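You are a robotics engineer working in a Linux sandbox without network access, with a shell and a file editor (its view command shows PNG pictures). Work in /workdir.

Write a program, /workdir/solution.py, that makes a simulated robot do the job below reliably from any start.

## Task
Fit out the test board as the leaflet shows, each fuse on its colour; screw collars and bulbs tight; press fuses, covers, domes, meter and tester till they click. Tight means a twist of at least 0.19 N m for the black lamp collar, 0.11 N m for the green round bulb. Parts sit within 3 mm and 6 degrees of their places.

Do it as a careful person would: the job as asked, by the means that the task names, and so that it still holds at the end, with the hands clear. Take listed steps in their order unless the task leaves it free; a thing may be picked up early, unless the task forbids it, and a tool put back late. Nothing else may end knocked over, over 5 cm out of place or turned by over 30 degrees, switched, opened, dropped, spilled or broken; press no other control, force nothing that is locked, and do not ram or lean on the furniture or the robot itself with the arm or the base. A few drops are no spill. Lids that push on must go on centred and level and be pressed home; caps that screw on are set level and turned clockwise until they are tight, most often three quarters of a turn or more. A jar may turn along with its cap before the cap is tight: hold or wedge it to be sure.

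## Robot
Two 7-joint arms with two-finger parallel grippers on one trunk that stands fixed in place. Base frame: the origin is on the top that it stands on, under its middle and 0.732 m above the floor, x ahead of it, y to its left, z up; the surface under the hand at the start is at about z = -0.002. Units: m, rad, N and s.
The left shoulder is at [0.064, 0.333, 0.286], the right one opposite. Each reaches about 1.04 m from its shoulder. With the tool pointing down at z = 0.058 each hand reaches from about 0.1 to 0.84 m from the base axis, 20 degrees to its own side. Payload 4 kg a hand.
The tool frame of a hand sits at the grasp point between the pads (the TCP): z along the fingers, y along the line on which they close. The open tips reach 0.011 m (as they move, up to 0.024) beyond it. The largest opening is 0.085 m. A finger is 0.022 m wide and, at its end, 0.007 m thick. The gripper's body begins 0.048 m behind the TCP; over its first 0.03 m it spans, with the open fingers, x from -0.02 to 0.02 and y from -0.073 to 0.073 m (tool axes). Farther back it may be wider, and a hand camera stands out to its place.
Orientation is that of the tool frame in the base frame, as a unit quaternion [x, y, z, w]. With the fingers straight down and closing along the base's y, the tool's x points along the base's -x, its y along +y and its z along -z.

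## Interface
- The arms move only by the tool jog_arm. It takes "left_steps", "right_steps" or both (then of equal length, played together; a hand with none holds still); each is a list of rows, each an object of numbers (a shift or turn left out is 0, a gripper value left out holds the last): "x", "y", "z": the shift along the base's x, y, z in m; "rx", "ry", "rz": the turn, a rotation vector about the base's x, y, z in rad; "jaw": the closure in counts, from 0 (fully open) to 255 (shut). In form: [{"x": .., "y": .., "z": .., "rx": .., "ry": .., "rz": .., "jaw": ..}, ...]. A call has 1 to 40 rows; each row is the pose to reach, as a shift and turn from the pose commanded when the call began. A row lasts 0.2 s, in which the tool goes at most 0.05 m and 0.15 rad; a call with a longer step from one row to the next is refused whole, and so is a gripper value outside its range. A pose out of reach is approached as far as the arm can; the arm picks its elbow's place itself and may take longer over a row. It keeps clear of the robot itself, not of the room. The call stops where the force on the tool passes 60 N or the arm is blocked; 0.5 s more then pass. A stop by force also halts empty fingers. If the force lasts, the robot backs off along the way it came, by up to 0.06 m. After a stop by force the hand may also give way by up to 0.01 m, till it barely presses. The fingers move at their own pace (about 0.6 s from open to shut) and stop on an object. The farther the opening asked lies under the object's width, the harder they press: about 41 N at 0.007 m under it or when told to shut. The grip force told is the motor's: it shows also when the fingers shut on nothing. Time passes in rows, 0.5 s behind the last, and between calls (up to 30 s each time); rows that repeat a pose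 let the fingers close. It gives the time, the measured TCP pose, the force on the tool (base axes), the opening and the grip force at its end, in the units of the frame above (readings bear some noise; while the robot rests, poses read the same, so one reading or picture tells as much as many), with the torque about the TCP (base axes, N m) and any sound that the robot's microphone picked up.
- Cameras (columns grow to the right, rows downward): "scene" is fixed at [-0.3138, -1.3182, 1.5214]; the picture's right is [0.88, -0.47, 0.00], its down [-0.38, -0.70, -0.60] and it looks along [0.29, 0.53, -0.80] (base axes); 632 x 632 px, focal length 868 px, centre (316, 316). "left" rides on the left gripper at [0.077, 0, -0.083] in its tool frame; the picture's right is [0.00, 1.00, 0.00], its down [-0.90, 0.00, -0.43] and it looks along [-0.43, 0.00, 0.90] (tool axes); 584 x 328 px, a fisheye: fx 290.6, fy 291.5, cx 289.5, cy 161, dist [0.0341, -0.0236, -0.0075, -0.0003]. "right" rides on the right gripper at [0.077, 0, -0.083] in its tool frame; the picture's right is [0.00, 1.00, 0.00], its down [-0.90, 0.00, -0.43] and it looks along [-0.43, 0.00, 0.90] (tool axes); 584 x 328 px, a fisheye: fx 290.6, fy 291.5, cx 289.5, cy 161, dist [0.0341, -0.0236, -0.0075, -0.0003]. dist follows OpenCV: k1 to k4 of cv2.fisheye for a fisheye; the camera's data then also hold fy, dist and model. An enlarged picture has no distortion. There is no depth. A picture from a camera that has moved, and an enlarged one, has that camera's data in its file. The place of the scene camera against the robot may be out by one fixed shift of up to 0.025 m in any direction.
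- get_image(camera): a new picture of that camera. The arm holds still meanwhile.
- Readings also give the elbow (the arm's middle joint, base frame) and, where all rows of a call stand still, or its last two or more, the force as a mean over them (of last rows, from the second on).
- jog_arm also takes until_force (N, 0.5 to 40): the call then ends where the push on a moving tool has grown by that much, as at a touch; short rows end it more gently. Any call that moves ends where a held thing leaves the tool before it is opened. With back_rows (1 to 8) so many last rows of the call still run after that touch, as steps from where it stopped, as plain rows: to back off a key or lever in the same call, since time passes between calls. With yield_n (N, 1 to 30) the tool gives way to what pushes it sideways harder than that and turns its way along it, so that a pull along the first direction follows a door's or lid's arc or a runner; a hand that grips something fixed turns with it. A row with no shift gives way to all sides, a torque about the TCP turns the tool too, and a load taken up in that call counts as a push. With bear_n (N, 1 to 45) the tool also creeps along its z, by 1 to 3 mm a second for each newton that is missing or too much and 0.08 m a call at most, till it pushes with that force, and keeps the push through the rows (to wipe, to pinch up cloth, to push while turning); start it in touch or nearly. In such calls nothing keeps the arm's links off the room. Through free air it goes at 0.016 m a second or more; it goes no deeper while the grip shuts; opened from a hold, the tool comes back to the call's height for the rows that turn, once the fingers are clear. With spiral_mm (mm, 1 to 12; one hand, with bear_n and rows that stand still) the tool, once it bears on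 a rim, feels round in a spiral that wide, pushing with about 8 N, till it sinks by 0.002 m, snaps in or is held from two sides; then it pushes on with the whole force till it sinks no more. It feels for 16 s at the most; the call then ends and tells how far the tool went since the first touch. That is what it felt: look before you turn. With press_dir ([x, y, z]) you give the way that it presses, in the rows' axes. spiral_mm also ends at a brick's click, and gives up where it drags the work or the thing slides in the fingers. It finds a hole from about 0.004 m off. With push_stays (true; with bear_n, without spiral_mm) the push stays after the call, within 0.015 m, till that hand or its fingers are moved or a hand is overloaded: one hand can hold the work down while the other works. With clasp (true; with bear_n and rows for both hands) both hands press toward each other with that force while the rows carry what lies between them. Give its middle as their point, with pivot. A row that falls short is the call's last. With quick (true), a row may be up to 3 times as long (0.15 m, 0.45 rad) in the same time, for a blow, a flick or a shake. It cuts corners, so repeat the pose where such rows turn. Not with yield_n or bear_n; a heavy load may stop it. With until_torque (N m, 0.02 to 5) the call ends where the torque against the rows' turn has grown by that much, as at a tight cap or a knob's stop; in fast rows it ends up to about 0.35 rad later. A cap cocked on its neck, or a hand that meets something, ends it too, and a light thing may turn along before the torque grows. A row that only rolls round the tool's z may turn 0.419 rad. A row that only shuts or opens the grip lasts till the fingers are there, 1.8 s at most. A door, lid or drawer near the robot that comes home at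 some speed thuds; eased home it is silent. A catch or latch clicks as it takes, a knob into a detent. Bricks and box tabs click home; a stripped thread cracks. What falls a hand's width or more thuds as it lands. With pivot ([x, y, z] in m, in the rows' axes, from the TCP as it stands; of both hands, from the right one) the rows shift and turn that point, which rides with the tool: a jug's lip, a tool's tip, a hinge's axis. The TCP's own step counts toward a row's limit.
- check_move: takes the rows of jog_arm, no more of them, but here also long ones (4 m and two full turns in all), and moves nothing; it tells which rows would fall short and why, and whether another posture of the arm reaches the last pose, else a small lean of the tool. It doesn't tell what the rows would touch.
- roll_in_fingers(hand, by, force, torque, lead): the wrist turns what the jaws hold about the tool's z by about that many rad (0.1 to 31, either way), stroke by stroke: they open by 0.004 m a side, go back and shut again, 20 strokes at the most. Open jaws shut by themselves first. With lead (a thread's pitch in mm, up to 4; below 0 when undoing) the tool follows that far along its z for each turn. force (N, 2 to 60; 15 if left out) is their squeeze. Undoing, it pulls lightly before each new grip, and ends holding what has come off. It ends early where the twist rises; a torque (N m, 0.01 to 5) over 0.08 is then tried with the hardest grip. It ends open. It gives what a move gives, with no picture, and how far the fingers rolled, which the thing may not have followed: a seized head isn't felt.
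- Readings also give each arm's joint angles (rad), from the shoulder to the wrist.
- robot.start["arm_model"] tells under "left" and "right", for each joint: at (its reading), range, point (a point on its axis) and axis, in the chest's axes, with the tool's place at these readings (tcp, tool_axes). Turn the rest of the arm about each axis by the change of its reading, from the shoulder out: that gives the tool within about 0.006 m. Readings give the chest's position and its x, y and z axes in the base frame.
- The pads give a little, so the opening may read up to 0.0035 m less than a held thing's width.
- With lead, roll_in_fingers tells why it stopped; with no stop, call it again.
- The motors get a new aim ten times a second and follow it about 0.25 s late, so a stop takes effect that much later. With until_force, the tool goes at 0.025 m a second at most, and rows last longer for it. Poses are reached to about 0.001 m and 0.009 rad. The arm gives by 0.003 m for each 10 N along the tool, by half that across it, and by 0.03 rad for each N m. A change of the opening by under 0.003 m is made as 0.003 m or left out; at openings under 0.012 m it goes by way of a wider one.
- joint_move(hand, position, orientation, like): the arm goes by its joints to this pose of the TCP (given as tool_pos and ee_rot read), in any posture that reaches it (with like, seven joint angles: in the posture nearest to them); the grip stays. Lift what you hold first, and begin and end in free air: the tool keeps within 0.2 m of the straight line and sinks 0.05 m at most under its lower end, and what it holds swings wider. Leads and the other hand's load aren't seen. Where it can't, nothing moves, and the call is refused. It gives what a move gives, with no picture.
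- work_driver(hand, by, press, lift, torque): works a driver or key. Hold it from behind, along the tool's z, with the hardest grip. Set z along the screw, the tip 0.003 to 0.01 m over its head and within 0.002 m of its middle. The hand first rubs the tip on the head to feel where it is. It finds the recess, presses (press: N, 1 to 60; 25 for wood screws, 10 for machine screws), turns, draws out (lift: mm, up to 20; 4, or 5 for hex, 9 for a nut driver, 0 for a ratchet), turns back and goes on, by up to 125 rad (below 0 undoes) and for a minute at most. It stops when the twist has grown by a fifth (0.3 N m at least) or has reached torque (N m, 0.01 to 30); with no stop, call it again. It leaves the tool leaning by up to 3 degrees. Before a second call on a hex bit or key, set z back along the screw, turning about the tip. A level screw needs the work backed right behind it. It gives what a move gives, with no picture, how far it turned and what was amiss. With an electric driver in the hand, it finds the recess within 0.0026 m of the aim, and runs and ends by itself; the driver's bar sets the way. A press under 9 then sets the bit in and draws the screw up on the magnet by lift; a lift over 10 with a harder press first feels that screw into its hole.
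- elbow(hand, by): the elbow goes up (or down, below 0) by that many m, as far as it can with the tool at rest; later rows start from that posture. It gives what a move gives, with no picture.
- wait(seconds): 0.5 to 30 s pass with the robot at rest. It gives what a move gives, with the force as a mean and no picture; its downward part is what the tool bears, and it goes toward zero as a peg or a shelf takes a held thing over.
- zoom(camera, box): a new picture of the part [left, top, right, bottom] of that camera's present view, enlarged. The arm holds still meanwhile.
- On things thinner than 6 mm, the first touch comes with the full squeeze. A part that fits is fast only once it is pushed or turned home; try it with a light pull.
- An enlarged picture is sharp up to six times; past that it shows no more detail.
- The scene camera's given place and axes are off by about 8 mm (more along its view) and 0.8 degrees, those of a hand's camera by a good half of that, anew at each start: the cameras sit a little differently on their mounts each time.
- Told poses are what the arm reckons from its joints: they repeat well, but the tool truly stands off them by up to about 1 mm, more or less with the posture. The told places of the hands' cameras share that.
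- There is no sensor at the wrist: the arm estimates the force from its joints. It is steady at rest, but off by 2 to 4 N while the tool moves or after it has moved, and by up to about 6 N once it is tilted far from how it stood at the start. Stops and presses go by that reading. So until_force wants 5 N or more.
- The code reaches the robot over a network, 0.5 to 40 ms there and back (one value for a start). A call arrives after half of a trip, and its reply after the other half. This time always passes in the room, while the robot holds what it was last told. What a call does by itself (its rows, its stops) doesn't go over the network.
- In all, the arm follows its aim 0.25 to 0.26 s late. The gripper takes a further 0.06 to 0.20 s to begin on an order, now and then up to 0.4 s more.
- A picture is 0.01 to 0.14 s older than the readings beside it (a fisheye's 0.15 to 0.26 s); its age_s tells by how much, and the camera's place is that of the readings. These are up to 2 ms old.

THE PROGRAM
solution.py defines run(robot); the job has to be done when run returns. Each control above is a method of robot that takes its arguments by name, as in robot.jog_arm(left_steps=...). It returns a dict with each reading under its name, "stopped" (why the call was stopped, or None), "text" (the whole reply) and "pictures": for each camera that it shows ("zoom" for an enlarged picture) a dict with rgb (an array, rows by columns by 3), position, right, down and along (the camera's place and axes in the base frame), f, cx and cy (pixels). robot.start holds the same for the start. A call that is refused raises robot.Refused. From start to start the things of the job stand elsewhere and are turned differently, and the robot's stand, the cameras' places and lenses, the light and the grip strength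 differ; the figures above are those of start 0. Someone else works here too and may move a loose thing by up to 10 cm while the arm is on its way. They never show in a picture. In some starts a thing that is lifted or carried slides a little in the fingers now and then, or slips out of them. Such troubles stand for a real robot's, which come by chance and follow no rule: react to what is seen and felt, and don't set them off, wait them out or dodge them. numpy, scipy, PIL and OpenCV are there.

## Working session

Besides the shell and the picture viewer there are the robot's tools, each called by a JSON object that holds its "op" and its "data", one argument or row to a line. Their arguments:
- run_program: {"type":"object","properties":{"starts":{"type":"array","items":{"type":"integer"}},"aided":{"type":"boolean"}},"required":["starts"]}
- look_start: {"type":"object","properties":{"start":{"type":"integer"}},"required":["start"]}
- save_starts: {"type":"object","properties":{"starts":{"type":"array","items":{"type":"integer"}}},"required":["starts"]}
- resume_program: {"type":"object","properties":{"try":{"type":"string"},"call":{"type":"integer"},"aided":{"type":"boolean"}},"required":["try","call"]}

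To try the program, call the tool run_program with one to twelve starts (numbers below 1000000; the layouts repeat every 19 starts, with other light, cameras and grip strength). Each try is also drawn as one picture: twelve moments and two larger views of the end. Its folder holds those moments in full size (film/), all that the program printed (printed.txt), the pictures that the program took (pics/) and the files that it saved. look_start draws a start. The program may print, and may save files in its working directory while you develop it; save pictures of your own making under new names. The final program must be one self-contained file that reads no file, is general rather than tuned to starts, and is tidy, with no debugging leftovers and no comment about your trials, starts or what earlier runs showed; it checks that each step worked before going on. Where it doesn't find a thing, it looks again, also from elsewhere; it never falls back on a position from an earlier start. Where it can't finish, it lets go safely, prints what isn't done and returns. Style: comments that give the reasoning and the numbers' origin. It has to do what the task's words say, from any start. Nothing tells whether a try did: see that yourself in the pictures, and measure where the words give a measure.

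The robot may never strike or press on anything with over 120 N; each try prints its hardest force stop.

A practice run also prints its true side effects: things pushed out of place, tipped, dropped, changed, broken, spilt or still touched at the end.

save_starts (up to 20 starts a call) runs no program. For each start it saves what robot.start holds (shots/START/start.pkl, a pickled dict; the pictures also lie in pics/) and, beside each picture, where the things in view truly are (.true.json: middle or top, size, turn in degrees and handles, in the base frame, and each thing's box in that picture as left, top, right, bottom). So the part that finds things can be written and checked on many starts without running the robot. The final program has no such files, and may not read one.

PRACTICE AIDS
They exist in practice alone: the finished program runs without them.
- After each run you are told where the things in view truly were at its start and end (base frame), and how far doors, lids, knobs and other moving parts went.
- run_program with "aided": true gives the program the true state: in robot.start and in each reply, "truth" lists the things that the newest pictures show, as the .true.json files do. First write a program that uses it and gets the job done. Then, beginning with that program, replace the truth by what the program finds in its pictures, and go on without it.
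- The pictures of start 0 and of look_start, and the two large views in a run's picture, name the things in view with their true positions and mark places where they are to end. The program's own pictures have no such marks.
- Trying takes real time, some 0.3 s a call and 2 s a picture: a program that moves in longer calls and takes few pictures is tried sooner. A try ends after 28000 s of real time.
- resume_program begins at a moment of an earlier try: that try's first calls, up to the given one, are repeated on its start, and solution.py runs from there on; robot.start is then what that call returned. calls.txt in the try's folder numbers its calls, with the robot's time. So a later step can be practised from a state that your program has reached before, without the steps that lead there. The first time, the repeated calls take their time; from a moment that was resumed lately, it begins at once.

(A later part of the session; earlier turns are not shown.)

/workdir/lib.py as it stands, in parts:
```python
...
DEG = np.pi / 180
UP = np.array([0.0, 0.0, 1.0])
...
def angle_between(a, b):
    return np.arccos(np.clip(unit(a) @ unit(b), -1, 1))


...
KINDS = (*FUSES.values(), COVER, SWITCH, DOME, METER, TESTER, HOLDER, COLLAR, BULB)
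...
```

View /workdir/view/a.png

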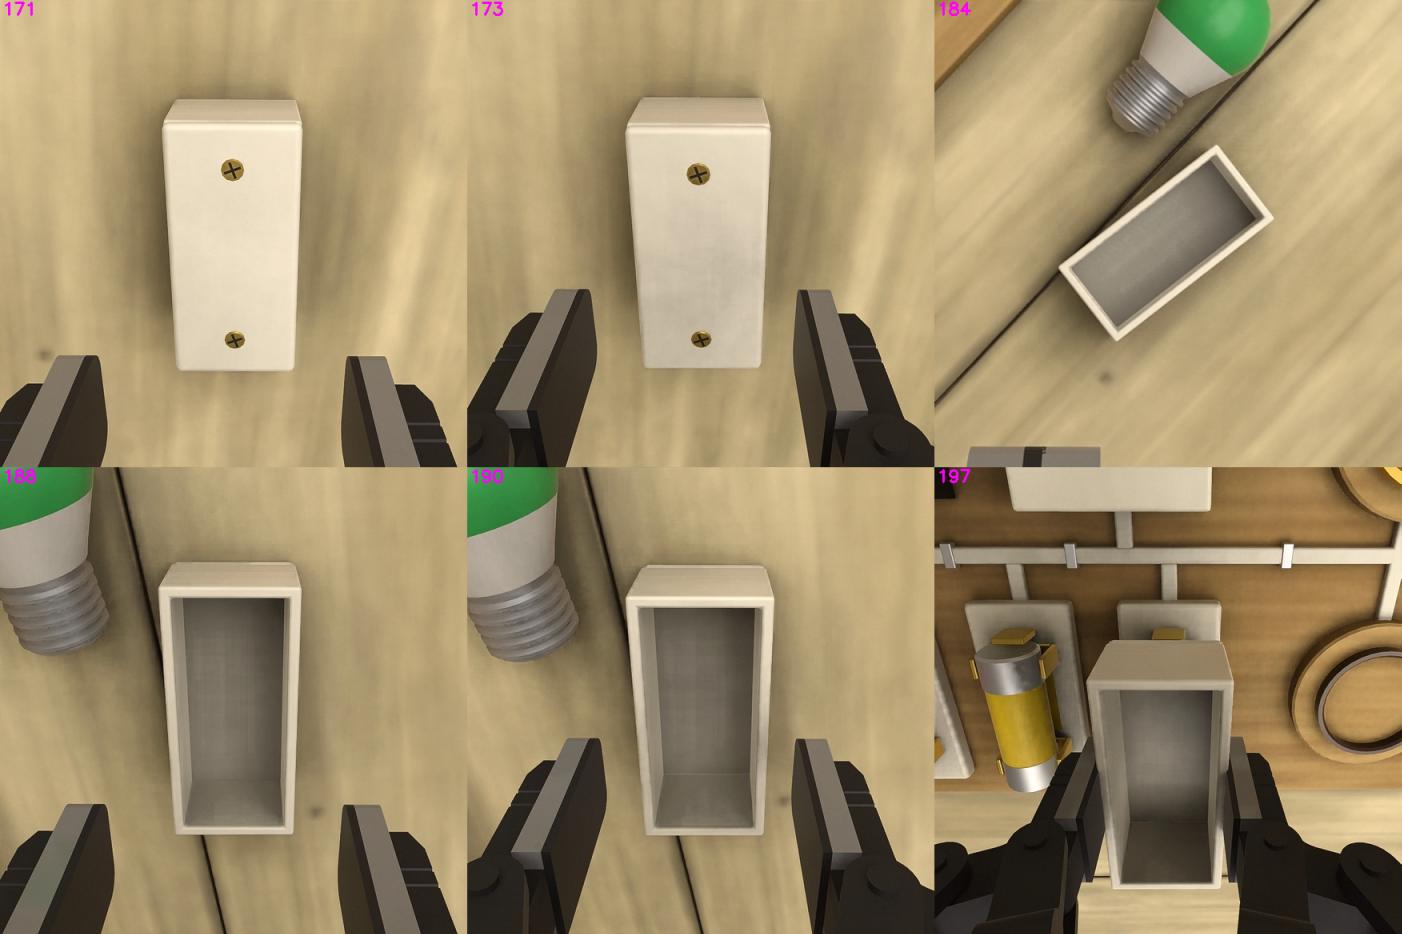

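```bash
cd /workdir && cat src/10_shape.py src/15_things.py
```

```text
# ----------------------------------------------------------------------------
# Shapes: each thing is a few convex solids, given in mm in its own frame
# ----------------------------------------------------------------------------

def block(x, y, z, fillet=0.0):
    """Corner points of a box between the given limits, with rounded edges if asked."""
    corners = np.array(list(itertools.product(*[(a + fillet, b - fillet) for a, b in (x, y, z)])), float)
    if not fillet:
        return corners
    ball = [(np.cos(b) * np.cos(a), np.cos(b) * np.sin(a), np.sin(b))
            for a in np.arange(0, 360, 30) * DEG for b in np.arange(-90, 91, 30) * DEG]
    return (corners[:, None] + fillet * np.array(ball)).reshape(-1, 3)


def span(middle, width):
    return middle - width / 2, middle + width / 2


def lathe(profile, x=0.0, y=0.0, sides=48):
    """Points of a body turned about z from (radius, height) pairs."""
    a = np.arange(sides) * 2 * np.pi / sides
    return np.vstack([np.c_[x + r * np.cos(a), y + r * np.sin(a), np.full(sides, z)] for r, z in profile])


def spread(sizes, spacing):
    """Spread samples evenly over items of these sizes: the item of each, and how far into it it lies."""
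    ends = np.cumsum(sizes)
    marks = np.arange(spacing / 2, ends[-1], spacing)
    item = np.searchsorted(ends, marks)
    return item, 1 - (ends[item] - marks) / sizes[item]


# Directions in which a solid is boxed in to estimate distances from it; a leaning block adds its own.
BOUNDS = np.vstack([unit(lathe([(1, 0)], sides=16)), unit(lathe([(1, 1), (1, -1)], sides=8)), UP, -UP])


class Shape:
    """Samples of a thing's edges and coloured faces, and the solids that can hide them."""

    def __init__(self, solids, spacing=1.5):
        """solids: (points, colour) pairs. A flat set of points is a mark or a hole's mouth on a top face."""
        edges, faces, self.colours, self.hulls, self.corners = [], [], [], [], []
        self.flat = np.array([np.ptp(points[:, 2]) == 0 for points, _ in solids])
        for (points, colour), flat in zip(solids, self.flat):
            hull = ConvexHull((np.vstack([points + 0.1 * UP, points - 0.6 * UP]) if flat else points) * MM)
            samples = self._edges(hull, spacing * MM)
            edges.append(samples[samples[:, 0, 2] > points[0, 2] * MM] if flat else samples)
            faces.append(self._faces(hull, 2 * spacing * MM))
            self.colours += [colour] * len(faces[-1])
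            self.hulls.append(np.unique(hull.equations.round(6), axis=0))
            self.corners.append(hull.points[hull.vertices])
        self.solid = np.concatenate([np.full(len(e), i) for i, e in enumerate(edges)])
        self.edge, self.tangent, self.side_a, self.side_b = np.vstack(edges).transpose(1, 0, 2)
        # Facets that stand for a curved face meet at 30 degrees at most; they show only as an outline.
        self.sharp = np.sum(self.side_a * self.side_b, 1) < np.cos(35 * DEG)
        self.spot, self.facing = np.vstack(faces).transpose(1, 0, 2)
        self.colours = np.array(self.colours)
        outer = ~self._buried(self.spot + 0.05 * MM * self.facing)
        self.spot, self.facing, self.colours = self.spot[outer], self.facing[outer], self.colours[outer]
        self.outline = np.vstack(self.corners)
        self.low, self.high = self.outline.min(0), self.outline.max(0)
        self.radius = np.linalg.norm(self.high - self.low) / 2
        self.bounds = np.unique(np.vstack([BOUNDS, *[h[:, :3] for h in self.hulls if len(h) == 6]]).round(4), axis=0)
        self.extents = np.array([(c @ self.bounds.T).max(0) for c in self.corners])
        self.middles = np.array([c.mean(0) for c in self.corners])
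        self.radii = np.array([np.linalg.norm(c - c.mean(0), axis=1).max() for c in self.corners])

    @staticmethod
    def _edges(hull, spacing):
        normals = hull.equations[:, :3]
        face, corner = np.nonzero(hull.neighbors > np.arange(len(normals))[:, None])
        a, b = normals[face], normals[hull.neighbors[face, corner]]
        start = hull.points[hull.simplices[face, (corner + 1) % 3]]
        run = hull.points[hull.simplices[face, (corner + 2) % 3]] - start
        i, part = spread(np.linalg.norm(run, axis=1) * (np.sum(a * b, 1) < 1 - 1e-7), spacing)
        return np.stack([start[i] + part[:, None] * run[i], unit(run[i]), a[i], b[i]], 1)

    @staticmethod
    def _faces(hull, spacing):
        a, b, c = hull.points[hull.simplices].transpose(1, 0, 2)
        i, part = spread(np.linalg.norm(np.cross(b - a, c - a), axis=1) / 2, spacing ** 2)
        across = (np.arange(len(i)) * 0.618034 % 1)[:, None]  # golden-ratio steps scatter evenly
        spot = a[i] + np.sqrt(part)[:, None] * (b[i] - a[i] + across * (c[i] - b[i]))
        return np.stack([spot, hull.equations[i, :3]], 1)

    def _buried(self, points):
        return np.any([np.all(points @ h[:, :3].T + h[:, 3] < 0, 1) for h in self.hulls], 0)

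    def distance(self, points, limit):
        """How near the points (own frame) come, up to limit. It errs toward too near."""
        near = points[np.all((points > self.low - limit) & (points < self.high + limit), 1)] @ self.bounds.T
        return min(limit, (near[:, None] - self.extents).max(2).min()) if len(near) else limit

    def hides(self, points, eye):
        """Which of the points (own frame) are hidden from the eye by this shape."""
        rays = unit(eye - points)
        hidden = np.zeros(len(points), bool)
        to_eye = eye - self.middles
        passes = np.sum(to_eye ** 2, 1) - (rays @ to_eye.T) ** 2 < self.radii ** 2
        for solid in np.flatnonzero(passes.any(0) & ~self.flat):
            planes, near = self.hulls[solid], np.flatnonzero(passes[:, solid] & ~hidden)
            # Each solid is shrunk by 0.06 mm so that it does not hide its own skin.
            height = points[near] @ planes[:, :3].T + planes[:, 3] + 0.06 * MM
            rate = rays[near] @ planes[:, :3].T + 1e-12
            enters = np.where(rate < 0, -height / rate, 0).max(1)
            leaves = np.where(rate > 0, -height / rate, np.inf).min(1)
            # What lies within 30 mm of the eye is the camera's own housing.
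            hidden[near] = (enters < leaves) & (enters < np.linalg.norm(eye - points[near], axis=1) - 30 * MM)
        return hidden

    def edges_facing(self, eye):
        to_eye = eye - self.edge
        a, b = np.sum(self.side_a * to_eye, 1) > 0, np.sum(self.side_b * to_eye, 1) > 0
        return np.flatnonzero(np.where(self.sharp, a | b, a != b))

    def spots_facing(self, eye):
        return np.flatnonzero(np.sum(self.facing * unit(eye - self.spot), 1) > 0.3)


class Body:
    """A shape at a pose in the base frame."""

    def __init__(self, shape, pose):
        self.shape, self.pose = shape, pose

    @property
    def middle(self):
        return carry(self.pose, (self.shape.low + self.shape.high) / 2)

    def distance(self, points, limit):
        return self.shape.distance(carry(inverse(self.pose), points), limit)

    def hides(self, points, eye):
        own = inverse(self.pose)
        return self.shape.hides(carry(own, points), carry(own, eye))


# All measures below (mm) were taken from enlarged hand-camera pictures of the things.
# Board frame: origin under its middle on the bench, x toward the lamps' side, y toward the fuses' end.
BOARD_TOP, PLINTH_TOP, SOCKET_TOP = 16.0, 24.0, 39.0
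ROW = 52.0
FUSE_Y = (34.0, 92.0, 150.0)
RING_Y = (-52.0, -138.0)
SOCKET_Y, METER_Y = 50.0, 135.0


def board_solids():
    t, p, s = BOARD_TOP, PLINTH_TOP, SOCKET_TOP
    solids = [(block((-108.5, 100), (-190, 188.5), (0, t)), "any"),
              (block(span(6.3, 5.8), (-142, 190), (t + 1.4, t + 2)), "white"),
              (block(span(ROW, 60), span(SOCKET_Y, 60), (t + 2, s)), "white"),
              (block(span(ROW, 53.4), span(METER_Y, 53.4), (t, 35)), "dark"),
              (block(span(ROW, 45.4), span(METER_Y, 45.4), (35, 35)), "any"),
              (block(span(ROW + 11, 9.2), span(SOCKET_Y, 5.2), (s, s)), "any")]
    for side in (-1, 1):
        solids.append((block(span(ROW - 11, 5.2), span(SOCKET_Y + 11 * side, 7.6), (s, s)), "any"))
    for y in FUSE_Y:
        solids += [(block(span(-ROW, 84), span(y, 40), (t, p), 1.5), "white"),
                   (block(span(-ROW, 28), span(y, 20), (p, p)), "any")]
        for end, side in itertools.product((-1, 1), repeat=2):
            solids.append((block(span(-ROW + 22 * end, 7.7), span(y + 12.4 * side, 1.8), (p, 40)), "any"))
    for y in RING_Y:
        for x, inner in ((-ROW, 22.8), (ROW, 20.7)):
            solids += [(lathe([(34, t), (34, p - 1), (33, p)], x, y), "any"),
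                       (lathe([(24.5, p), (24.5, p + 5)], x, y), "any"),
                       (lathe([(inner, p + 5)], x, y), "any")]
    return solids


def lying(points, height):
    """A turned body laid along x, its axis at this height."""
    return points[:, [2, 0, 1]] + (0, 0, height)


def fuse_solids(colour):
    return [(lying(lathe([(10.6, -16), (10.6, 16)]), 10.7), colour),
            (lying(lathe([(10.8, 16), (10.8, 28), (9.9, 29)]), 10.7), "any"),
            (lying(lathe([(10.8, -16), (10.8, -28), (9.9, -29)]), 10.7), "any")]


def cover_solids():
    return [(block(span(0, 76), span(0, 36), (0, 31), 1.2), "white"),
            (lathe([(3, 31.2)], 26), "any"), (lathe([(3, 31.2)], -26), "any")]


def switch_solids():
    return [(lathe([(21.25, 0), (21.25, 14.5), (19.75, 16)]), "white"),
            (lathe([(6, 16), (6, 25), (5, 26)]), "any"),
            (lathe([(2.5, 26), (2.5, 35), (1.2, 39)]), "any"),
            (lathe([(3, 16.3)], y=14), "any"), (lathe([(3, 16.3)], y=-14), "any")]


def dome_solids():
    return [(lathe([(28.5, 0), (28.5, 10), (26.2, 20.3), (25.3, 21.2), (16, 24), (6.9, 25)]), "brown"),
            (lathe([(6.9, 25)]), "any")]


def meter_solids():
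    return [(block(span(0, 44), span(0, 44), (0, 20), 1.4), "dark"),
            (block(span(0, 50), span(0, 50), (19, 32), 1.5), "dark"),
            (block((-9.8, 22), span(0, 44), (32.3, 32.3)), "white")]


def tester_solids():
    solids = [(block(span(0, 46), span(0, 45), (20, 46), 3.5), "orange"),
              (block(span(11, 8), span(0, 4), (0, 20)), "any")]
    for side in (-1, 1):
        solids.append((block(span(-11, 4), span(11 * side, 6.4), (3.2, 20)), "any"))
    return solids + [(lathe([(3.9, 46.2)], 10, y), "red") for y in (-11, 0, 11)]


def holder_solids():
    return [(lathe([(20, 0), (20, 4)]), "white"), (lathe([(17.25, 3), (17.25, 28.6)]), "white"),
            (lathe([(13.7, 28.6)]), "any"), (lathe([(17.25, 29.9)]), "any")]


def collar_solids():
    return [(lathe([(28.5, 0), (28.5, 12), (22, 15.5)]), "dark"),
            (lathe([(22, 15.5), (22, 29)]), "dark"), (lathe([(18, 29)]), "any")]


GLOBE_Z, GLOBE_R = 52.5, 22.5


def bulb_solids():
    globe = [(GLOBE_R * np.cos(a), GLOBE_Z + GLOBE_R * np.sin(a)) for a in np.linspace(-25, 88, 14) * DEG]
    return [(lathe([(4, 0), (12.3, 6), (12.3, 25.5)]), "any"),
            (lathe([(13, 25.5), globe[0]]), "white"), (lathe(globe), "green")]


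RACK_TOP, RACK_HOLES = 26.0, (0.0, 68.0)


def rack_solids():
    return [(block(span(0, 200), span(0, 66), (0, RACK_TOP)), "any"),
            (block(span(-68, 34), span(0, 32), (RACK_TOP, RACK_TOP)), "any")] + [
        (lathe([(14.2, RACK_TOP)], x), "any") for x in RACK_HOLES]


def leaflet_solids():
    """An A3 card with four by three panels that leans back by 31 degrees on a stand; origin under its lower edge."""
    card = [block((0, 3), span(0, 420), (0, 297))] + [
        block((-0.2, 1), span(y, 99), span(z, 85)) for y in (-150, -50, 50, 150) for z in (53, 139, 224)]
    return [(carry(shift(z=5) @ turn(y=31 * DEG), points), "any") for points in card] + [
        (block((10, 188), span(0, 420), (0, 3)), "any"), (block((150, 188), span(0, 300), (0, 200)), "any")]


def wall_solids():
    """The wall behind the bench; the origin is at its foot."""
    return [(block((0, 400), (-800, 1000), (0, 1300)), "any")]


def other_work_solids():
    """The bench beyond this job's share, where other kits and their leaflets stand (board frame)."""
    return [(block((-450, 450), y, (0, 120)), "any") for y in ((700, 1500), (-1400, -680))] + [
        (block((170, 450), y, (0, 280)), "any") for y in ((700, 1500), (-1400, -720))]


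def pad_solids():
    """The open fingers' pads in the tool frame: a dark lining on a grey plate, rounded at the tip."""
    rim = [(side * (6 + 5 * np.cos(a)), 5.5 + 5 * np.sin(a)) for side in (-1, 1) for a in np.arange(0, 91, 15) * DEG]
    rim += [(-11, -27), (11, -27)]
    return [(np.array([(x, side * y, z) for x, z in rim for y in layer]), "any")
            for side in (-1, 1) for layer in ((42.65, 44.2), (44.2, 49.2))]
```

```bash
cd /workdir && cat src/20_view.py src/70_finding.py
```

```text
# ----------------------------------------------------------------------------
# Pictures, and fitting a shape to them
# ----------------------------------------------------------------------------

def sample(image, pixels):
    """Image values at sub-pixel places (rows x columns x 2)."""
    return cv2.remap(image, pixels.astype(np.float32), None, cv2.INTER_LINEAR, borderMode=cv2.BORDER_REPLICATE)


class View:
    """An enlarged (pinhole) picture, its camera's pose, and the bodies that may block its sight."""

    def __init__(self, picture, mount_error=np.eye(4), blockers=()):
        self.rgb, self.blockers = picture["rgb"], list(blockers)
        axes = Rotation.from_matrix(np.c_[picture["right"], picture["down"], picture["along"]]).as_matrix()
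        self.told = frame(picture["position"], axes)
        self.pose = self.told @ mount_error
        self.f = picture["f"]
        self.centre = np.array([picture["cx"], picture["cy"]]) - 0.5  # told from the pixel's corner
        # On a logarithmic scale an edge is as strong in shade as in light; 25 counts damp the grain.
        self.log, self.blurs = np.log(self.rgb.astype(np.float32) + 25), {}

    def hues(self):
        """Per pixel: red over green, blue over green, and lightness, all on a logarithmic scale."""
        red, green, blue = np.moveaxis(np.log(cv2.blur(self.rgb, (3, 3)) + np.float32(8)), 2, 0)
        return np.dstack([red - green, blue - green, (red + green + blue) / 3])

    def tints(self):
        """Which pixels have each of the parts' colours. The limits lie between the colours' measured ranges."""
        warm, cold, light = np.moveaxis(self.hues, 2, 0)
        red, dark = warm + 0.4 * cold > 0.6, light < np.percentile(light, 75) - 0.6
        vivid = {"red": red, "orange": (warm > 0.28) & (warm - 0.4 * cold > 0.52) & (cold < -0.25) & ~red,
                 "yellow": (warm < 0.4) & (cold < -0.62), "green": (warm < -0.3) & (cold < 0), "blue": cold > 0.22}
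        plain = ~np.any(list(vivid.values()), 0)
        wood = np.percentile(cold[~dark], 30)  # porcelain is less yellow than the wood round it
        return vivid | {"dark": plain & dark, "brown": plain & dark & (warm > 0.12),
                        "white": plain & ~dark & (cold > wood + 0.04)}

    def blurred(self, pixels):
        step = round(4 * np.log(pixels))
        if step not in self.blurs:
            self.blurs[step] = cv2.GaussianBlur(self.log, (0, 0), np.exp(step / 4))
        return self.blurs[step]

    def without(self, *bodies):
        """The same view for looking at bodies that are among its blockers."""
        view = copy.copy(self)
        view.blockers = [b for b in self.blockers if b not in bodies]
        return view

    def toward(self, spot):
        """The same view with only the blockers that matter within 70 mm of a spot, which makes it quicker."""
        points = spot + lathe([(r, z) for r in (15, 35, 55, 70) for z in (-10, 15)], sides=16) * MM
        return self.without(*[body for body in self.blockers if not body.hides(points, self.pose[:3, 3]).any()])

    def project(self, points):
        local = (points - self.pose[:3, 3]) @ self.pose[:3, :3]
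        return self.f * local[..., :2] / np.maximum(local[..., 2:], 5 * MM) + self.centre

    def on_plane(self, pixels, z):
        """Where the rays of these pixels meet the level plane at height z."""
        slopes = (np.asarray(pixels, float) - self.centre) / self.f
        rays = np.concatenate([slopes, np.ones_like(slopes[..., :1])], -1) @ self.pose[:3, :3].T
        return self.pose[:3, 3] + rays * (z - self.pose[2, 3]) / np.minimum(rays[..., 2:], -0.01)

    def scale_at(self, point):
        """Pixels per metre at a point."""
        return self.f / max((point - self.pose[:3, 3]) @ self.pose[:3, 2], 0.03)

    def frames(self, points):
        pixels = self.project(points)
        return np.all((pixels > 3) & (pixels < len(self.rgb) - 4), -1)

    def sees(self, points, *more_blockers):
        seen = self.frames(points)
        for body in [*more_blockers, *self.blockers]:
            seen[seen] = ~body.hides(points[seen], self.pose[:3, 3])
        return seen

    def edge_samples(self, shape, pose, most=2000):
        """The shape's edge samples in sight: their indices, pixels and normals in the picture."""
        eye = carry(inverse(pose), self.pose[:3, 3])
        i = shape.edges_facing(eye)
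        i = i[self.frames(carry(pose, shape.edge[i]))]
        # An edge seen nearly end on has no direction in the picture.
        i = i[np.abs(np.sum(shape.tangent[i] * unit(eye - shape.edge[i]), 1)) < 0.94]
        i = i[::1 + len(i) // most]
        i = i[self.sees(carry(pose, shape.edge[i]), Body(shape, pose))]
        pixels = self.project(carry(pose, shape.edge[i]))
        along = unit(self.project(carry(pose, shape.edge[i] + 0.1 * MM * shape.tangent[i])) - pixels)
        return i, pixels, along[:, ::-1] * (1, -1)

    def colour_match(self, shape, pose, offsets=np.zeros((1, 2))):
        """The share of the shape's faces in sight that show their colour, with the shape moved by these pixels."""
        i = shape.spots_facing(carry(inverse(pose), self.pose[:3, 3]))
        i = i[(shape.colours[i] != "any") & (shape.facing[i] @ pose[2, :3] > 0.1)]  # steep faces mirror the bench
        i = i[::1 + len(i) // 150]
        i = i[self.sees(carry(pose, shape.spot[i]), Body(shape, pose))]
        pixels = self.project(carry(pose, shape.spot[i]))[:, None] + offsets
        columns, rows = np.clip(pixels.round().astype(int), 0, len(self.rgb) - 1).transpose(2, 0, 1)
        hits = np.zeros(len(offsets))
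        for colour in set(shape.colours[i]):
            hits += self.tints[colour][rows, columns][shape.colours[i] == colour].sum(0)
        return hits / max(len(i), 1)

    def edge_peaks(self, pixels, normals, reach):
        """Along each normal, the four strongest changes of colour: offsets (px) and strengths (0 to 1)."""
        stride = max(reach / 14, 0.7)
        offsets = np.arange(-16, 17) * stride
        smooth = self.blurred(max(0.6 * stride, 0.7))
        line = pixels[:, None] + offsets[:, None] * normals[:, None]
        aside = 2 * stride * (normals[:, ::-1] * (1, -1))[:, None]
        profile = sum(sample(smooth, line + k * aside) for k in (-1, 0, 1)) / 3
        change = np.linalg.norm(profile[:, 2:] - profile[:, :-2], axis=2)
        before, here, after = change[:, :-2], change[:, 1:-1], change[:, 2:]
        peak = np.where((here > before) & (here >= after), here, 0)
        place = offsets[2:-2] + stride * np.clip((after - before) / (4 * here - 2 * (before + after) + 1e-9), -1, 1)
        best = np.argsort(-peak, 1)[:, :4]
        peak, place = np.take_along_axis(peak, best, 1), np.take_along_axis(place, best, 1)
        return place, peak ** 4 / (peak ** 4 + 0.1 ** 4)  # wood grain stays under about 0.06


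def fit(shape, views, pose, doubt, reach, anchor=np.eye(4), guess=None):
    """Move a shape till its edges lie on the pictures' edges.

    The pose may differ from guess (the starting pose if left out) by about doubt: three shifts and three
    turns in the frame anchor, which rides with the shape. reach (m) is how far off an edge may be at first.
    Returns the pose and the share of the edges in sight that were found.
    """
    guess = (pose if guess is None else guess) @ anchor
    stiffness = np.diag(1 / np.square(doubt))
    support = 0.0
    for width in np.geomspace(reach, min(reach, 0.6 * MM), 4):
        slopes, places, strengths, grain = [], [], [], []
        pivot = pose @ anchor
        for view in views:
            i, pixels, normals = view.edge_samples(shape, pose)
            if len(i) < 8:
                continue
            local = carry(inverse(anchor), shape.edge[i])
            scale = view.scale_at(carry(pivot, local.mean(0)))
            moved = [view.project(carry(nudged(pivot, 1e-5 * axis), local)) - pixels for axis in np.eye(6)]
            slopes.append(np.sum(np.array(moved) * normals, 2).T / (1e-5 * scale))
            place, strength = view.edge_peaks(pixels, normals, 1.5 * width * scale)
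            places.append(place / scale)
            strengths.append(strength)
            grain.append(np.full((len(i), 1), 1 / scale))
        if not slopes:
            return pose, 0.0
        slopes, places, strengths, grain = map(np.vstack, (slopes, places, strengths, grain))
        drift, step = step_between(guess, pivot), np.zeros(6)
        for blur in np.geomspace(0.7 * width, 0.35 * width, 10):
            # Each sample is drawn to the peaks near it; one with no peak nearby counts for little.
            blur = np.hypot(blur, 0.6 * grain)
            pull = strengths * np.exp(-0.5 * ((places - (slopes @ step)[:, None]) / blur) ** 2)
            total = pull.sum(1) + 1e-9
            weight = total / (total + 0.3) / blur[:, 0] ** 2 / 10  # neighbouring samples err together
            step = np.linalg.solve((slopes.T * weight) @ slopes + stiffness,
                                   (slopes.T * weight) @ ((pull * places).sum(1) / total) - stiffness @ drift)
        pose = nudged(pivot, step) @ inverse(anchor)
        miss = np.abs(places - (slopes @ step)[:, None])
        support = float(np.mean(np.max(strengths * (miss < np.hypot(0.5 * MM, 1.2 * grain)), 1)))
    return pose, support


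def search(shape, views, guess, doubt, reach, enough, anchor=np.eye(4), tries=30):
    """Fit from starts scattered by doubt round the guess, till one finds this share of the edges."""
    scatter = np.random.default_rng(0).normal(size=(tries, 6)) * doubt * np.linspace(0, 1.5, tries)[:, None] ** 0.5
    best = guess, 0.0
    for step in scatter:
        found = fit(shape, views, nudged(guess @ anchor, step) @ inverse(anchor), doubt, reach, anchor, guess)
        if found[1] > best[1]:
            best = max(found, fit(shape, views, found[0], doubt, reach, anchor, guess), key=lambda f: f[1])
        if best[1] > enough:
            break
    return best


# ----------------------------------------------------------------------------
# Finding the loose parts
# ----------------------------------------------------------------------------

SLIDES = np.array([(x, y, 0) for x in range(-24, 25, 2) for y in range(-24, 25, 2) if np.hypot(x, y) < 26]) * MM
RECOGNISED = 0.6  # the right shape reaches a likeness of 0.7 or more, a wrong one seldom 0.5
SURVEY = 8  # so many looks show the whole bench from more than one side
FEW = 3  # with no more kinds missing than this, the slow search for fallen parts is worth its time


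def share_in_sight(view, body):
    return view.sees(carry(body.pose, body.shape.spot[::7])).mean()


def settle(view, part, *reaches):
    """Fit a loose part to a view, with the reach that does best, and return the share of its edges found.

    Unless it lies askew, it only slides and turns on the bench.
    """
    doubt = (0.006, 0.006, 0.008, 0.15, 0.15, 0.2) if part.askew else (0.006, 0.006, 0.0003, 0.003, 0.003, 0.2)
    anchor = inverse(part.pose) @ frame(part.middle)
    rough = [fit(part.shape, [view], part.pose, doubt, reach, anchor)[0] for reach in reaches]
    part.pose, support = max((fit(part.shape, [view], pose, doubt, 2 * MM, anchor) for pose in rough),
                             key=lambda found: found[1])
    return support


def attitudes(kind, effort):
    """Ways that a part may lie: as it was laid out (0), fallen over (1), or leaning on something (2)."""
    if effort < 2:
        lies = kind.rests[1:] if effort else kind.rests[:1]
    else:
        lies = [laid(kind.shape, turn(y=tilt) @ turn(z=side)) for tilt in np.arange(10, 180, 23) * DEG
                for side in np.arange(0, 2 * np.pi / kind.turns, 25 * DEG / np.sin(tilt))]
    return [turn(z=yaw) @ pose for pose in lies
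            for yaw in np.arange(0, 360 / (kind.turns if abs(pose[2, 2]) > 0.999 else 1), 15) * DEG]


def footings(world, view, pixel):
    """The heights on which a part seen at this pixel may lie askew: bench or board, or something taller behind it."""
    for height in np.arange(80, 20, -4) * MM:
        if world.room(view.on_plane(pixel, world.bench + height + 15 * MM)[None], 15 * MM) < 15 * MM:
            return BOARD_TOP / 2 * MM, height
    return (BOARD_TOP / 2 * MM,)


def identify(world, view, spot, kinds, effort):
    """The part of one of these kinds that a close view shows near a spot, and its likeness."""
    scale, pixel, tints = view.scale_at(spot), view.project(spot), view.tints
    view, clear = view.toward(spot), view.without(*view.blockers)
    down, across = np.gradient(view.blurred(1.3 * MM * scale), 1 / (scale * MM), axis=(0, 1))
    contrast = np.dstack([np.sum(a * b, 2) for a, b in ((across, across), (2 * across, down), (down, down))])
    near = np.hypot(*(np.indices(down.shape[:2])[::-1] - pixel[:, None, None])) < 0.035 * scale
    best, best_likeness = None, 0.0
    for kind, footing in itertools.product(kinds, footings(world, view, pixel) if effort == 2 else (0,)):
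        if tints[kind.colour][near].sum() < 150 * (scale * MM) ** 2:  # a quarter of a fuse's band
            continue
        guesses = []
        for attitude in attitudes(kind, effort):
            # Slide the shape's picture about and keep the place where edges and colours agree best.
            height = Body(kind.shape, attitude).middle[2]
            middle = view.on_plane(pixel, world.bench + footing + height)
            pose = frame(middle - height * UP) @ attitude
            _, pixels, normals = clear.edge_samples(kind.shape, pose, 150)
            if len(pixels) > 8:
                offsets = view.project(middle + SLIDES) - pixel
                slope = np.einsum("esk,ek->es", sample(contrast, pixels[:, None] + offsets),
                                  normals[:, [0, 0, 1]] * normals[:, [0, 1, 1]])
                match = np.mean(slope / (slope + 0.05 ** 2), 0) * (0.2 + clear.colour_match(kind.shape, pose, offsets))
                guesses.append((match.max(), frame(SLIDES[match.argmax()]) @ pose))
        for _, pose in sorted(guesses, key=lambda guess: -guess[0])[:4 * (1 + effort)]:
            part = Part(kind, pose, askew=effort == 2)
            found = settle(view, part, 5 * MM)
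            found *= min(0.4 + 0.8 * view.colour_match(part.shape, part.pose)[0], 1)  # glints may spoil a quarter
            if found > best_likeness and share_in_sight(view, part) > 0.7 and world.has_place_for(part):
                best, best_likeness = part, found
    return best, best_likeness


def oddness(world, view):
    """Which cells of the bench a view shows, and which of these differ from the wood round them."""
    seen = view.sees(world.cells.reshape(-1, 3)).reshape(world.cells.shape[:2])
    seen = cv2.erode(seen.astype(np.uint8), np.ones((3, 3))) > 0
    # Shade tinges the wood in step with its darkness. With that taken out, bare wood varies by a third of a unit.
    hues = sample(view.hues, view.project(world.cells))
    hues = (hues + hues[..., 2:] * (0.045, -0.07, 0)) / (0.08, 0.06, 1)
    hues = np.where(seen[..., None], hues - np.median(hues[seen], 0), 0) if seen.any() else 0 * hues
    wood = cv2.medianBlur(np.clip(20 * hues + 128, 0, 255).astype(np.uint8), 31) / 20 - 6.4
    return seen, seen & (np.linalg.norm(hues - wood, axis=2) > 1)


def recognise(world, arm, spot, efforts):
    """Take a close look at a spot, and note the part that lies there, if any."""
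    view = world.view(arm, spot, 0.09).without(*world.low_fixtures())
    best, best_likeness = None, RECOGNISED
    for effort in efforts:
        # Odd attitudes are tried only for what is missing, and have to fit better: they fit more by chance.
        part, found = identify(world, view, spot, world.lacking() if effort else world.unfitted(), effort)
        trace("  identify", effort, part and part.kind.name, round(found, 2), spot * 1e3)
        if found - 0.04 * effort > best_likeness:
            best, best_likeness = part, found - 0.04 * effort
        if best_likeness > 0.72:
            break
    if best:
        world.parts.append(best)
        trace("FOUND", best.kind.name, best.middle * 1e3, round(angle_between(best.pose[:3, 2], UP) / DEG), best.askew)
    return best


def observe(world, arm, target, radius):
    """Bring the list of loose parts up to date round a point. Returns the view and the cells that it shows."""
    view = world.view(arm, target, radius)
    for part in world.loose():
        open_view = view.without(part)
        if share_in_sight(open_view, part) > 0.7 and settle(open_view, copy.copy(part), 5 * MM) < 0.35:
            trace("GONE", part.kind.name, part.middle * 1e3)
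            world.parts.remove(part)
            view = open_view
    tried = np.zeros(world.cells.shape[:2], bool)
    while True:
        seen, odd = oddness(world, view)
        # Smoothing over 12 mm leaves little of the gaps between the planks, and a peak on each thing.
        lumps = cv2.GaussianBlur(np.float32(odd), (0, 0), 12 * MM / CELL) * ~tried
        if lumps.max() < 0.45:
            break
        cell = world.cells.reshape(-1, 3)[lumps.argmax()]
        spot = view.on_plane(view.project(cell), world.bench + 18 * MM)
        part = recognise(world, arm, spot, (0, 1, 2) if len(world.lacking()) <= FEW else (0,))
        tried |= np.linalg.norm(world.cells - cell, axis=2) < (0.02 if part else 0.04)
        view.blockers += [part] if part else []
    return view, seen


def comb(world, arm, view):
    """Look for missing parts on the board and the rack, where their colour shows most. Returns the cells seen."""
    cells, low = world.cells + 0.03 * UP, world.low_fixtures()
    over = world.covered(low)

    def in_sight(*ignored):
        return over & view.without(*low, *ignored).sees(cells.reshape(-1, 3)).reshape(over.shape)

    for kind in world.lacking():
        tinted = sample(np.float32(view.tints[kind.colour]), view.project(cells))
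        tinted *= in_sight(*[part for part in world.parts if part.kind.colour != kind.colour])  # it may lie on these
        lumps = cv2.GaussianBlur(tinted, (0, 0), 10 * MM / CELL)
        while lumps.max() > 0.2 and kind in world.lacking():
            spot = cells.reshape(-1, 3)[lumps.argmax()]
            lumps[np.linalg.norm(cells - spot, axis=2) < 0.035] = 0
            recognise(world, arm, spot, (2,))
    return in_sight()


def hunt(world, kinds, looks):
    """Look the bench over, each time from elsewhere, till no part of these kinds is missing."""
    promise = np.ones(world.cells.shape[:2], np.float32)  # how likely a look at each cell is to find something
    if world.last_seen is not None:
        promise += 20 * np.exp(-np.sum((world.cells - world.last_seen)[..., :2] ** 2, 2) / 0.12 ** 2)
    for look in range(looks):
        if not set(kinds) & set(world.lacking()):
            return
        if look == SURVEY:  # what is missing may have been taken for another part
            world.parts, promise = [part for part in world.parts if part not in world.loose()], np.ones_like(promise)
        worth = promise * np.where(world.covered(world.fixtures + world.parts), 0.15, 1)
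        target = world.cells.reshape(-1, 3)[np.argmax(worth * cv2.GaussianBlur(
            worth, (0, 0), 0.12 / CELL, borderType=cv2.BORDER_CONSTANT))]
        promise[np.linalg.norm(world.cells - target, axis=2) < 0.1] *= 0.5
        trace("hunt", look, carry(inverse(world.board.pose), target) * 1e3, [kind.name for kind in world.lacking()])
        with suppress(Setback):
            arm = look_at(world, target, OVERVIEW, next(world.swivels))
            view, seen = observe(world, arm, target, 0.45)
            if len(world.lacking()) <= FEW and np.linalg.norm(target - world.board.middle) < 0.3:
                seen |= comb(world, arm, view)
            promise[seen] *= 0.1
```

```bash
cd /workdir
cat exp/mk.py exp/goon.py exp/spy.py off.py; python3 build.py; python3 -c "
from lib import *
for k in KINDS: print(k.name, [(round(angle_between(r[:3,2],UP)/DEG), np.round(r[2,:3],1).tolist()) for r in k.rests])
"; grep -n CHECKPOINT runs/026_start169/log.txt | head -3;  grep -n CHECKPOINT runs/026_start159/log.txt | head -3; cat exp/t24.py
```

```text
"""mk.py RUN N FILE [code]: dev solution that runs FILE's _run with SNAP = that checkpoint"""
import sys,pickle,os
S=pickle.load(open(f'/workdir/runs/{sys.argv[1]}/snap.pkl','rb'))[int(sys.argv[2])]
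open('/tmp/snap.py','w').write('\nSNAP=%r\n%s\n'%(pickle.dumps(S),'\n'.join(sys.argv[4:])))
os.system('cd /workdir; python3 build.py exp/spy.py /tmp/snap.py '+sys.argv[3])


def _run(robot):
    world,steps=restore(robot,_pickle.loads(SNAP))
    exec(PREP)
    try:
        for step in world.steps:
            if not all(s.done for s in step): fit_out(world, step)
    except (Setback, robot.Refused) as setback:
        print(f"Giving up: {setback}")
    withdraw(world)
    print([seat.kind.name for step in world.steps for seat in step if not seat.done])


import pickle as _pickle, time as _time, traceback as _tb
_LOG=open('log.txt','w',buffering=1)
np.set_printoptions(precision=2,suppress=True,linewidth=200)
def log(*a): print(*a,file=_LOG)
trace=log
def snapshot(world,steps):
    sh=[BOARD,RACK,LEAFLET,WALL,OTHER_WORK]
    return dict(bench=world.bench,mount=[a.mount_error for a in world.arms],lens=[{k:a.lens[k] for k in('f','cx','cy')} for a in world.arms],fix=[(sh.index(b.shape),b.pose) for b in world.fixtures[1:]],
      parts=[(KINDS.index(p.kind),p.pose,p.askew,p.fitted) for p in world.parts],done=[[s.done for s in st] for st in steps])
def restore(robot,d):
    world=World(robot); steps=world.steps; sh=[BOARD,RACK,LEAFLET,WALL,OTHER_WORK]
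    world.fixtures[1:]=[Body(sh[i],p) for i,p in d['fix']]; world.board=world.fixtures[1]; world.bench=d['bench']
    for a,m,l in zip(world.arms,d['mount'],d['lens']): a.mount_error=m; a.lens=dict(a.lens,**l)
    for k,p,a,f in d['parts']: world.parts.append(Part(KINDS[k],p,a)); world.parts[-1].fitted=f
    for st,D in zip(steps,d['done']):
        for s,x in zip(st,D):
            s.done=x; s.arm=world.arms[1]; s.part=next((p for p in world.parts if p.fitted and p.kind is s.kind and apart(p.pose,world.board.pose@s.pose)<.035),None)
    return world,steps
_SNAP={}
_STEPS=[]
class Overtime(BaseException): pass
_T0=_time.time()
def checkpoint(world):
    steps=world.steps
    n=world.arms[0].robot.n; _SNAP[n]=snapshot(world,steps); _pickle.dump(_SNAP,open('snap.pkl','wb')); log('CHECKPOINT',n,'cpu %.0f real %.0f'%(_time.process_time(),_time.time()-_T0))
class Spy:
    def __init__(s,r):
        s.r,s.start,s.Refused=r,r.start,r.Refused; s.f=open('calls.pkl','wb'); s.n=0; s.truth={}
        if 'left' not in s.start['pictures']: s.start=dict(s.start,pictures={h:dict(rgb=np.zeros((328,584,3),np.uint8),f=290.6,cx=289.5,cy=161) for h in HANDS})
        s.keep('start',{},s.start)
    def keep(s,name,kw,rep):
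        if isinstance(rep,dict):
            for t in rep.get('truth',[]) or []: s.truth[(t['name'],tuple(np.round(t['centre'][:2],2)))]=t
            rep=dict(rep); rep['pictures']={c:dict(p,rgb=cv2.imencode('.jpg',p['rgb'],[cv2.IMWRITE_JPEG_QUALITY,97,cv2.IMWRITE_JPEG_SAMPLING_FACTOR,cv2.IMWRITE_JPEG_SAMPLING_FACTOR_444])[1]) for c,p in (rep.get('pictures') or {}).items()}
        _pickle.dump((name,kw,rep),s.f); s.f.flush()
    def __getattr__(s,name):
        def call(**kw):
            if _time.time()-_T0>3600 or s.n>900: raise Overtime
            try: rep=getattr(s.r,name)(**kw)
            except s.Refused as e:
                log('  #',name,'REFUSED',str(e)[:300]); s.keep(name,kw,str(e)); raise
            s.n+=1; s.keep(name,kw,rep)
            h=kw.get('hand') or kw.get('camera') or ('left' if 'left_steps' in kw else 'right')
            o={k:v for k,v in kw.items() if k not in('left_steps','right_steps','hand','camera','position','orientation','like','box')}
            if name=='zoom': log('  #%d zoom'%s.n,h[0]); return rep
            if name=='jog_arm': r=kw[h+'_steps']; o['rows']=len(r); o['dz']=round(r[-1]['z']*1e3,1)
            extra=[l for l in rep['text'].split('\n') if l.strip() and not l.startswith(('left_','right_','chest','t:','truth','left joints','right joints','stops so far'))]; extra=[l.split('; the commanded')[0].replace('the force on the tool changed by as much as was asked','touch') for l in extra]; o.pop('press_dir',0)
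            if h+'_tool_pos' in rep: log('  #%d %.1f'%(s.n,rep['t']),name,h[0],o,np.array(rep[h+'_tool_pos'])*1e3,'F',rep[h+'_ft_force'],'Tz',rep[h+'_ft_torque'][2],'w %.1f'%(rep[h+'_grip_width']*1e3),rep[h+'_grip_force'],' | '.join(extra)[:500])
            else: log('  #%d'%s.n,name,h[0],' | '.join(extra)[:500])
            return rep
        return call
_run=run
def run(robot):
    t=_time.process_time()
    try: _run(Spy(robot))
    except (Exception,Overtime): log(_tb.format_exc()); print('CRASH')
    log('cpu %.0f real %.0f'%(_time.process_time()-t,_time.time()-_T0))
"""offline world from a run's snapshot: w,steps=world_of(dir,n)"""
from fake import *
import lib
from replay import unpack
_s=open('/workdir/exp/spy.py').read(); exec(_s[_s.index('def snapshot'):_s.index('_SNAP={}')])
def world_of(d,n=None):
    S=pickle.load(open((d if d[0]=='/' else '/workdir/runs/'+d)+'/snap.pkl','rb')); s=S[max(S) if n is None else min(S) if n==0 else n]
    return restore(Fake(s['fix'][0][1],[]),s)
class Run:
    """views of a recorded run, with the hand as blocker"""
    def __init__(s,d,upto=9999):
        s.d=d; s.C=[]; f=open(f'/workdir/runs/{d}/calls.pkl','rb')
        try:
            while len(s.C)<=upto:
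                c=pickle.load(f)
                if not isinstance(c[2],str): s.C.append(c)
        except EOFError: pass
        s.w,s.steps=world_of(d,0)
    def arm(s,i,h):
        while h+'_tool_pos' not in s.C[i][2]: i-=1
        for a in s.w.arms: a.note(s.C[i][2])
        return s.w.arms[HANDS.index(h)]
    def view(s,i):
        a=s.arm(i,s.C[i][1]['camera'])
        return View(unpack(s.C[i][2])['pictures']['zoom'],a.mount_error,a.bodies()+s.w.other(a).bodies()+s.w.fixtures)
blue fuse [(0, [0.0, 0.0, 1.0]), (90, [-1.0, 0.0, 0.0]), (180, [0.0, 0.0, -1.0])]
yellow fuse [(0, [0.0, 0.0, 1.0]), (90, [-1.0, 0.0, 0.0]), (180, [0.0, 0.0, -1.0])]
red fuse [(0, [0.0, 0.0, 1.0]), (90, [-1.0, 0.0, 0.0]), (180, [0.0, 0.0, -1.0])]
fuse cover [(0, [0.0, 0.0, 1.0]), (90, [-1.0, 0.0, 0.0]), (90, [-0.0, 1.0, 0.0]), (180, [0.0, 0.0, -1.0])]
switch [(0, [0.0, 0.0, 1.0]), (90, [-1.0, 0.0, 0.0]), (90, [-0.0, 1.0, 0.0]), (129, [-0.8, 0.0, -0.6]), (129, [-0.0, 0.8, -0.6])]
switch dome [(0, [0.0, 0.0, 1.0]), (180, [0.0, 0.0, -1.0])]
meter [(0, [0.0, 0.0, 1.0]), (81, [1.0, 0.0, 0.2]), (81, [-1.0, 0.0, 0.2]), (81, [-0.0, 1.0, 0.2]), (81, [0.0, -1.0, 0.2]), (180, [0.0, -0.0, -1.0])]
tester [(9, [0.2, 0.0, 1.0]), (15, [-0.0, 0.3, 1.0]), (15, [0.0, -0.3, 1.0]), (90, [1.0, 0.0, 0.0]), (90, [-1.0, 0.0, 0.0]), (90, [0.0, -1.0, 0.0]), (90, [-0.0, 1.0, 0.0]), (179, [0.0, 0.0, -1.0]), (180, [0.0, -0.0, -1.0])]
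lamp holder [(0, [0.0, 0.0, 1.0]), (96, [-1.0, 0.0, -0.1]), (180, [0.0, 0.0, -1.0])]
lamp collar [(0, [0.0, 0.0, 1.0]), (111, [-0.9, 0.0, -0.4]), (180, [0.0, 0.0, -1.0])]
bulb [(77, [-1.0, 0.0, 0.2])]
116:CHECKPOINT 60 cpu 24 real 192
145:CHECKPOINT 80 cpu 26 real 232
172:CHECKPOINT 98 cpu 28 real 265
111:CHECKPOINT 57 cpu 19 real 163
139:CHECKPOINT 76 cpu 21 real 209
166:CHECKPOINT 94 cpu 23 real 241
import sys,re,glob,time; sys.path.insert(0,'/workdir')
from off import *
np.set_printoptions(precision=1,suppress=True,linewidth=200)
d,first,kind=sys.argv[1],int(sys.argv[2]),eval(sys.argv[3]); R=Run(d); w,_=world_of(d,first); w.parts=[p for p in w.parts if p.fitted]; n=0
for l in open(f'/workdir/runs/{d}/log.txt'):
    if m:=re.match(r'  #(\d+) zoom',l): n=int(m[1])
    elif l.startswith('  identify '+sys.argv[4]) and n>first and 'None' not in l and n<first+int(sys.argv[5]):
        spot=np.array(l.split('[')[1].strip(' ]\n').split(),float)*MM; v=R.view(n); v.blockers=[b for b in v.blockers if b.shape not in (BOARD,RACK)]+w.parts
        t=time.time(); p,lk=identify(w,v,spot,kind,int(sys.argv[4])); print(n,l.strip()[11:50],'->',p and p.kind.name,round(lk,2),p and p.middle*1e3,p and round(angle_between(p.pose[:3,2],UP)/DEG),np.array(footings(w,v,v.project(spot)))*1e3,'%.1fs'%(time.time()-t))
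```

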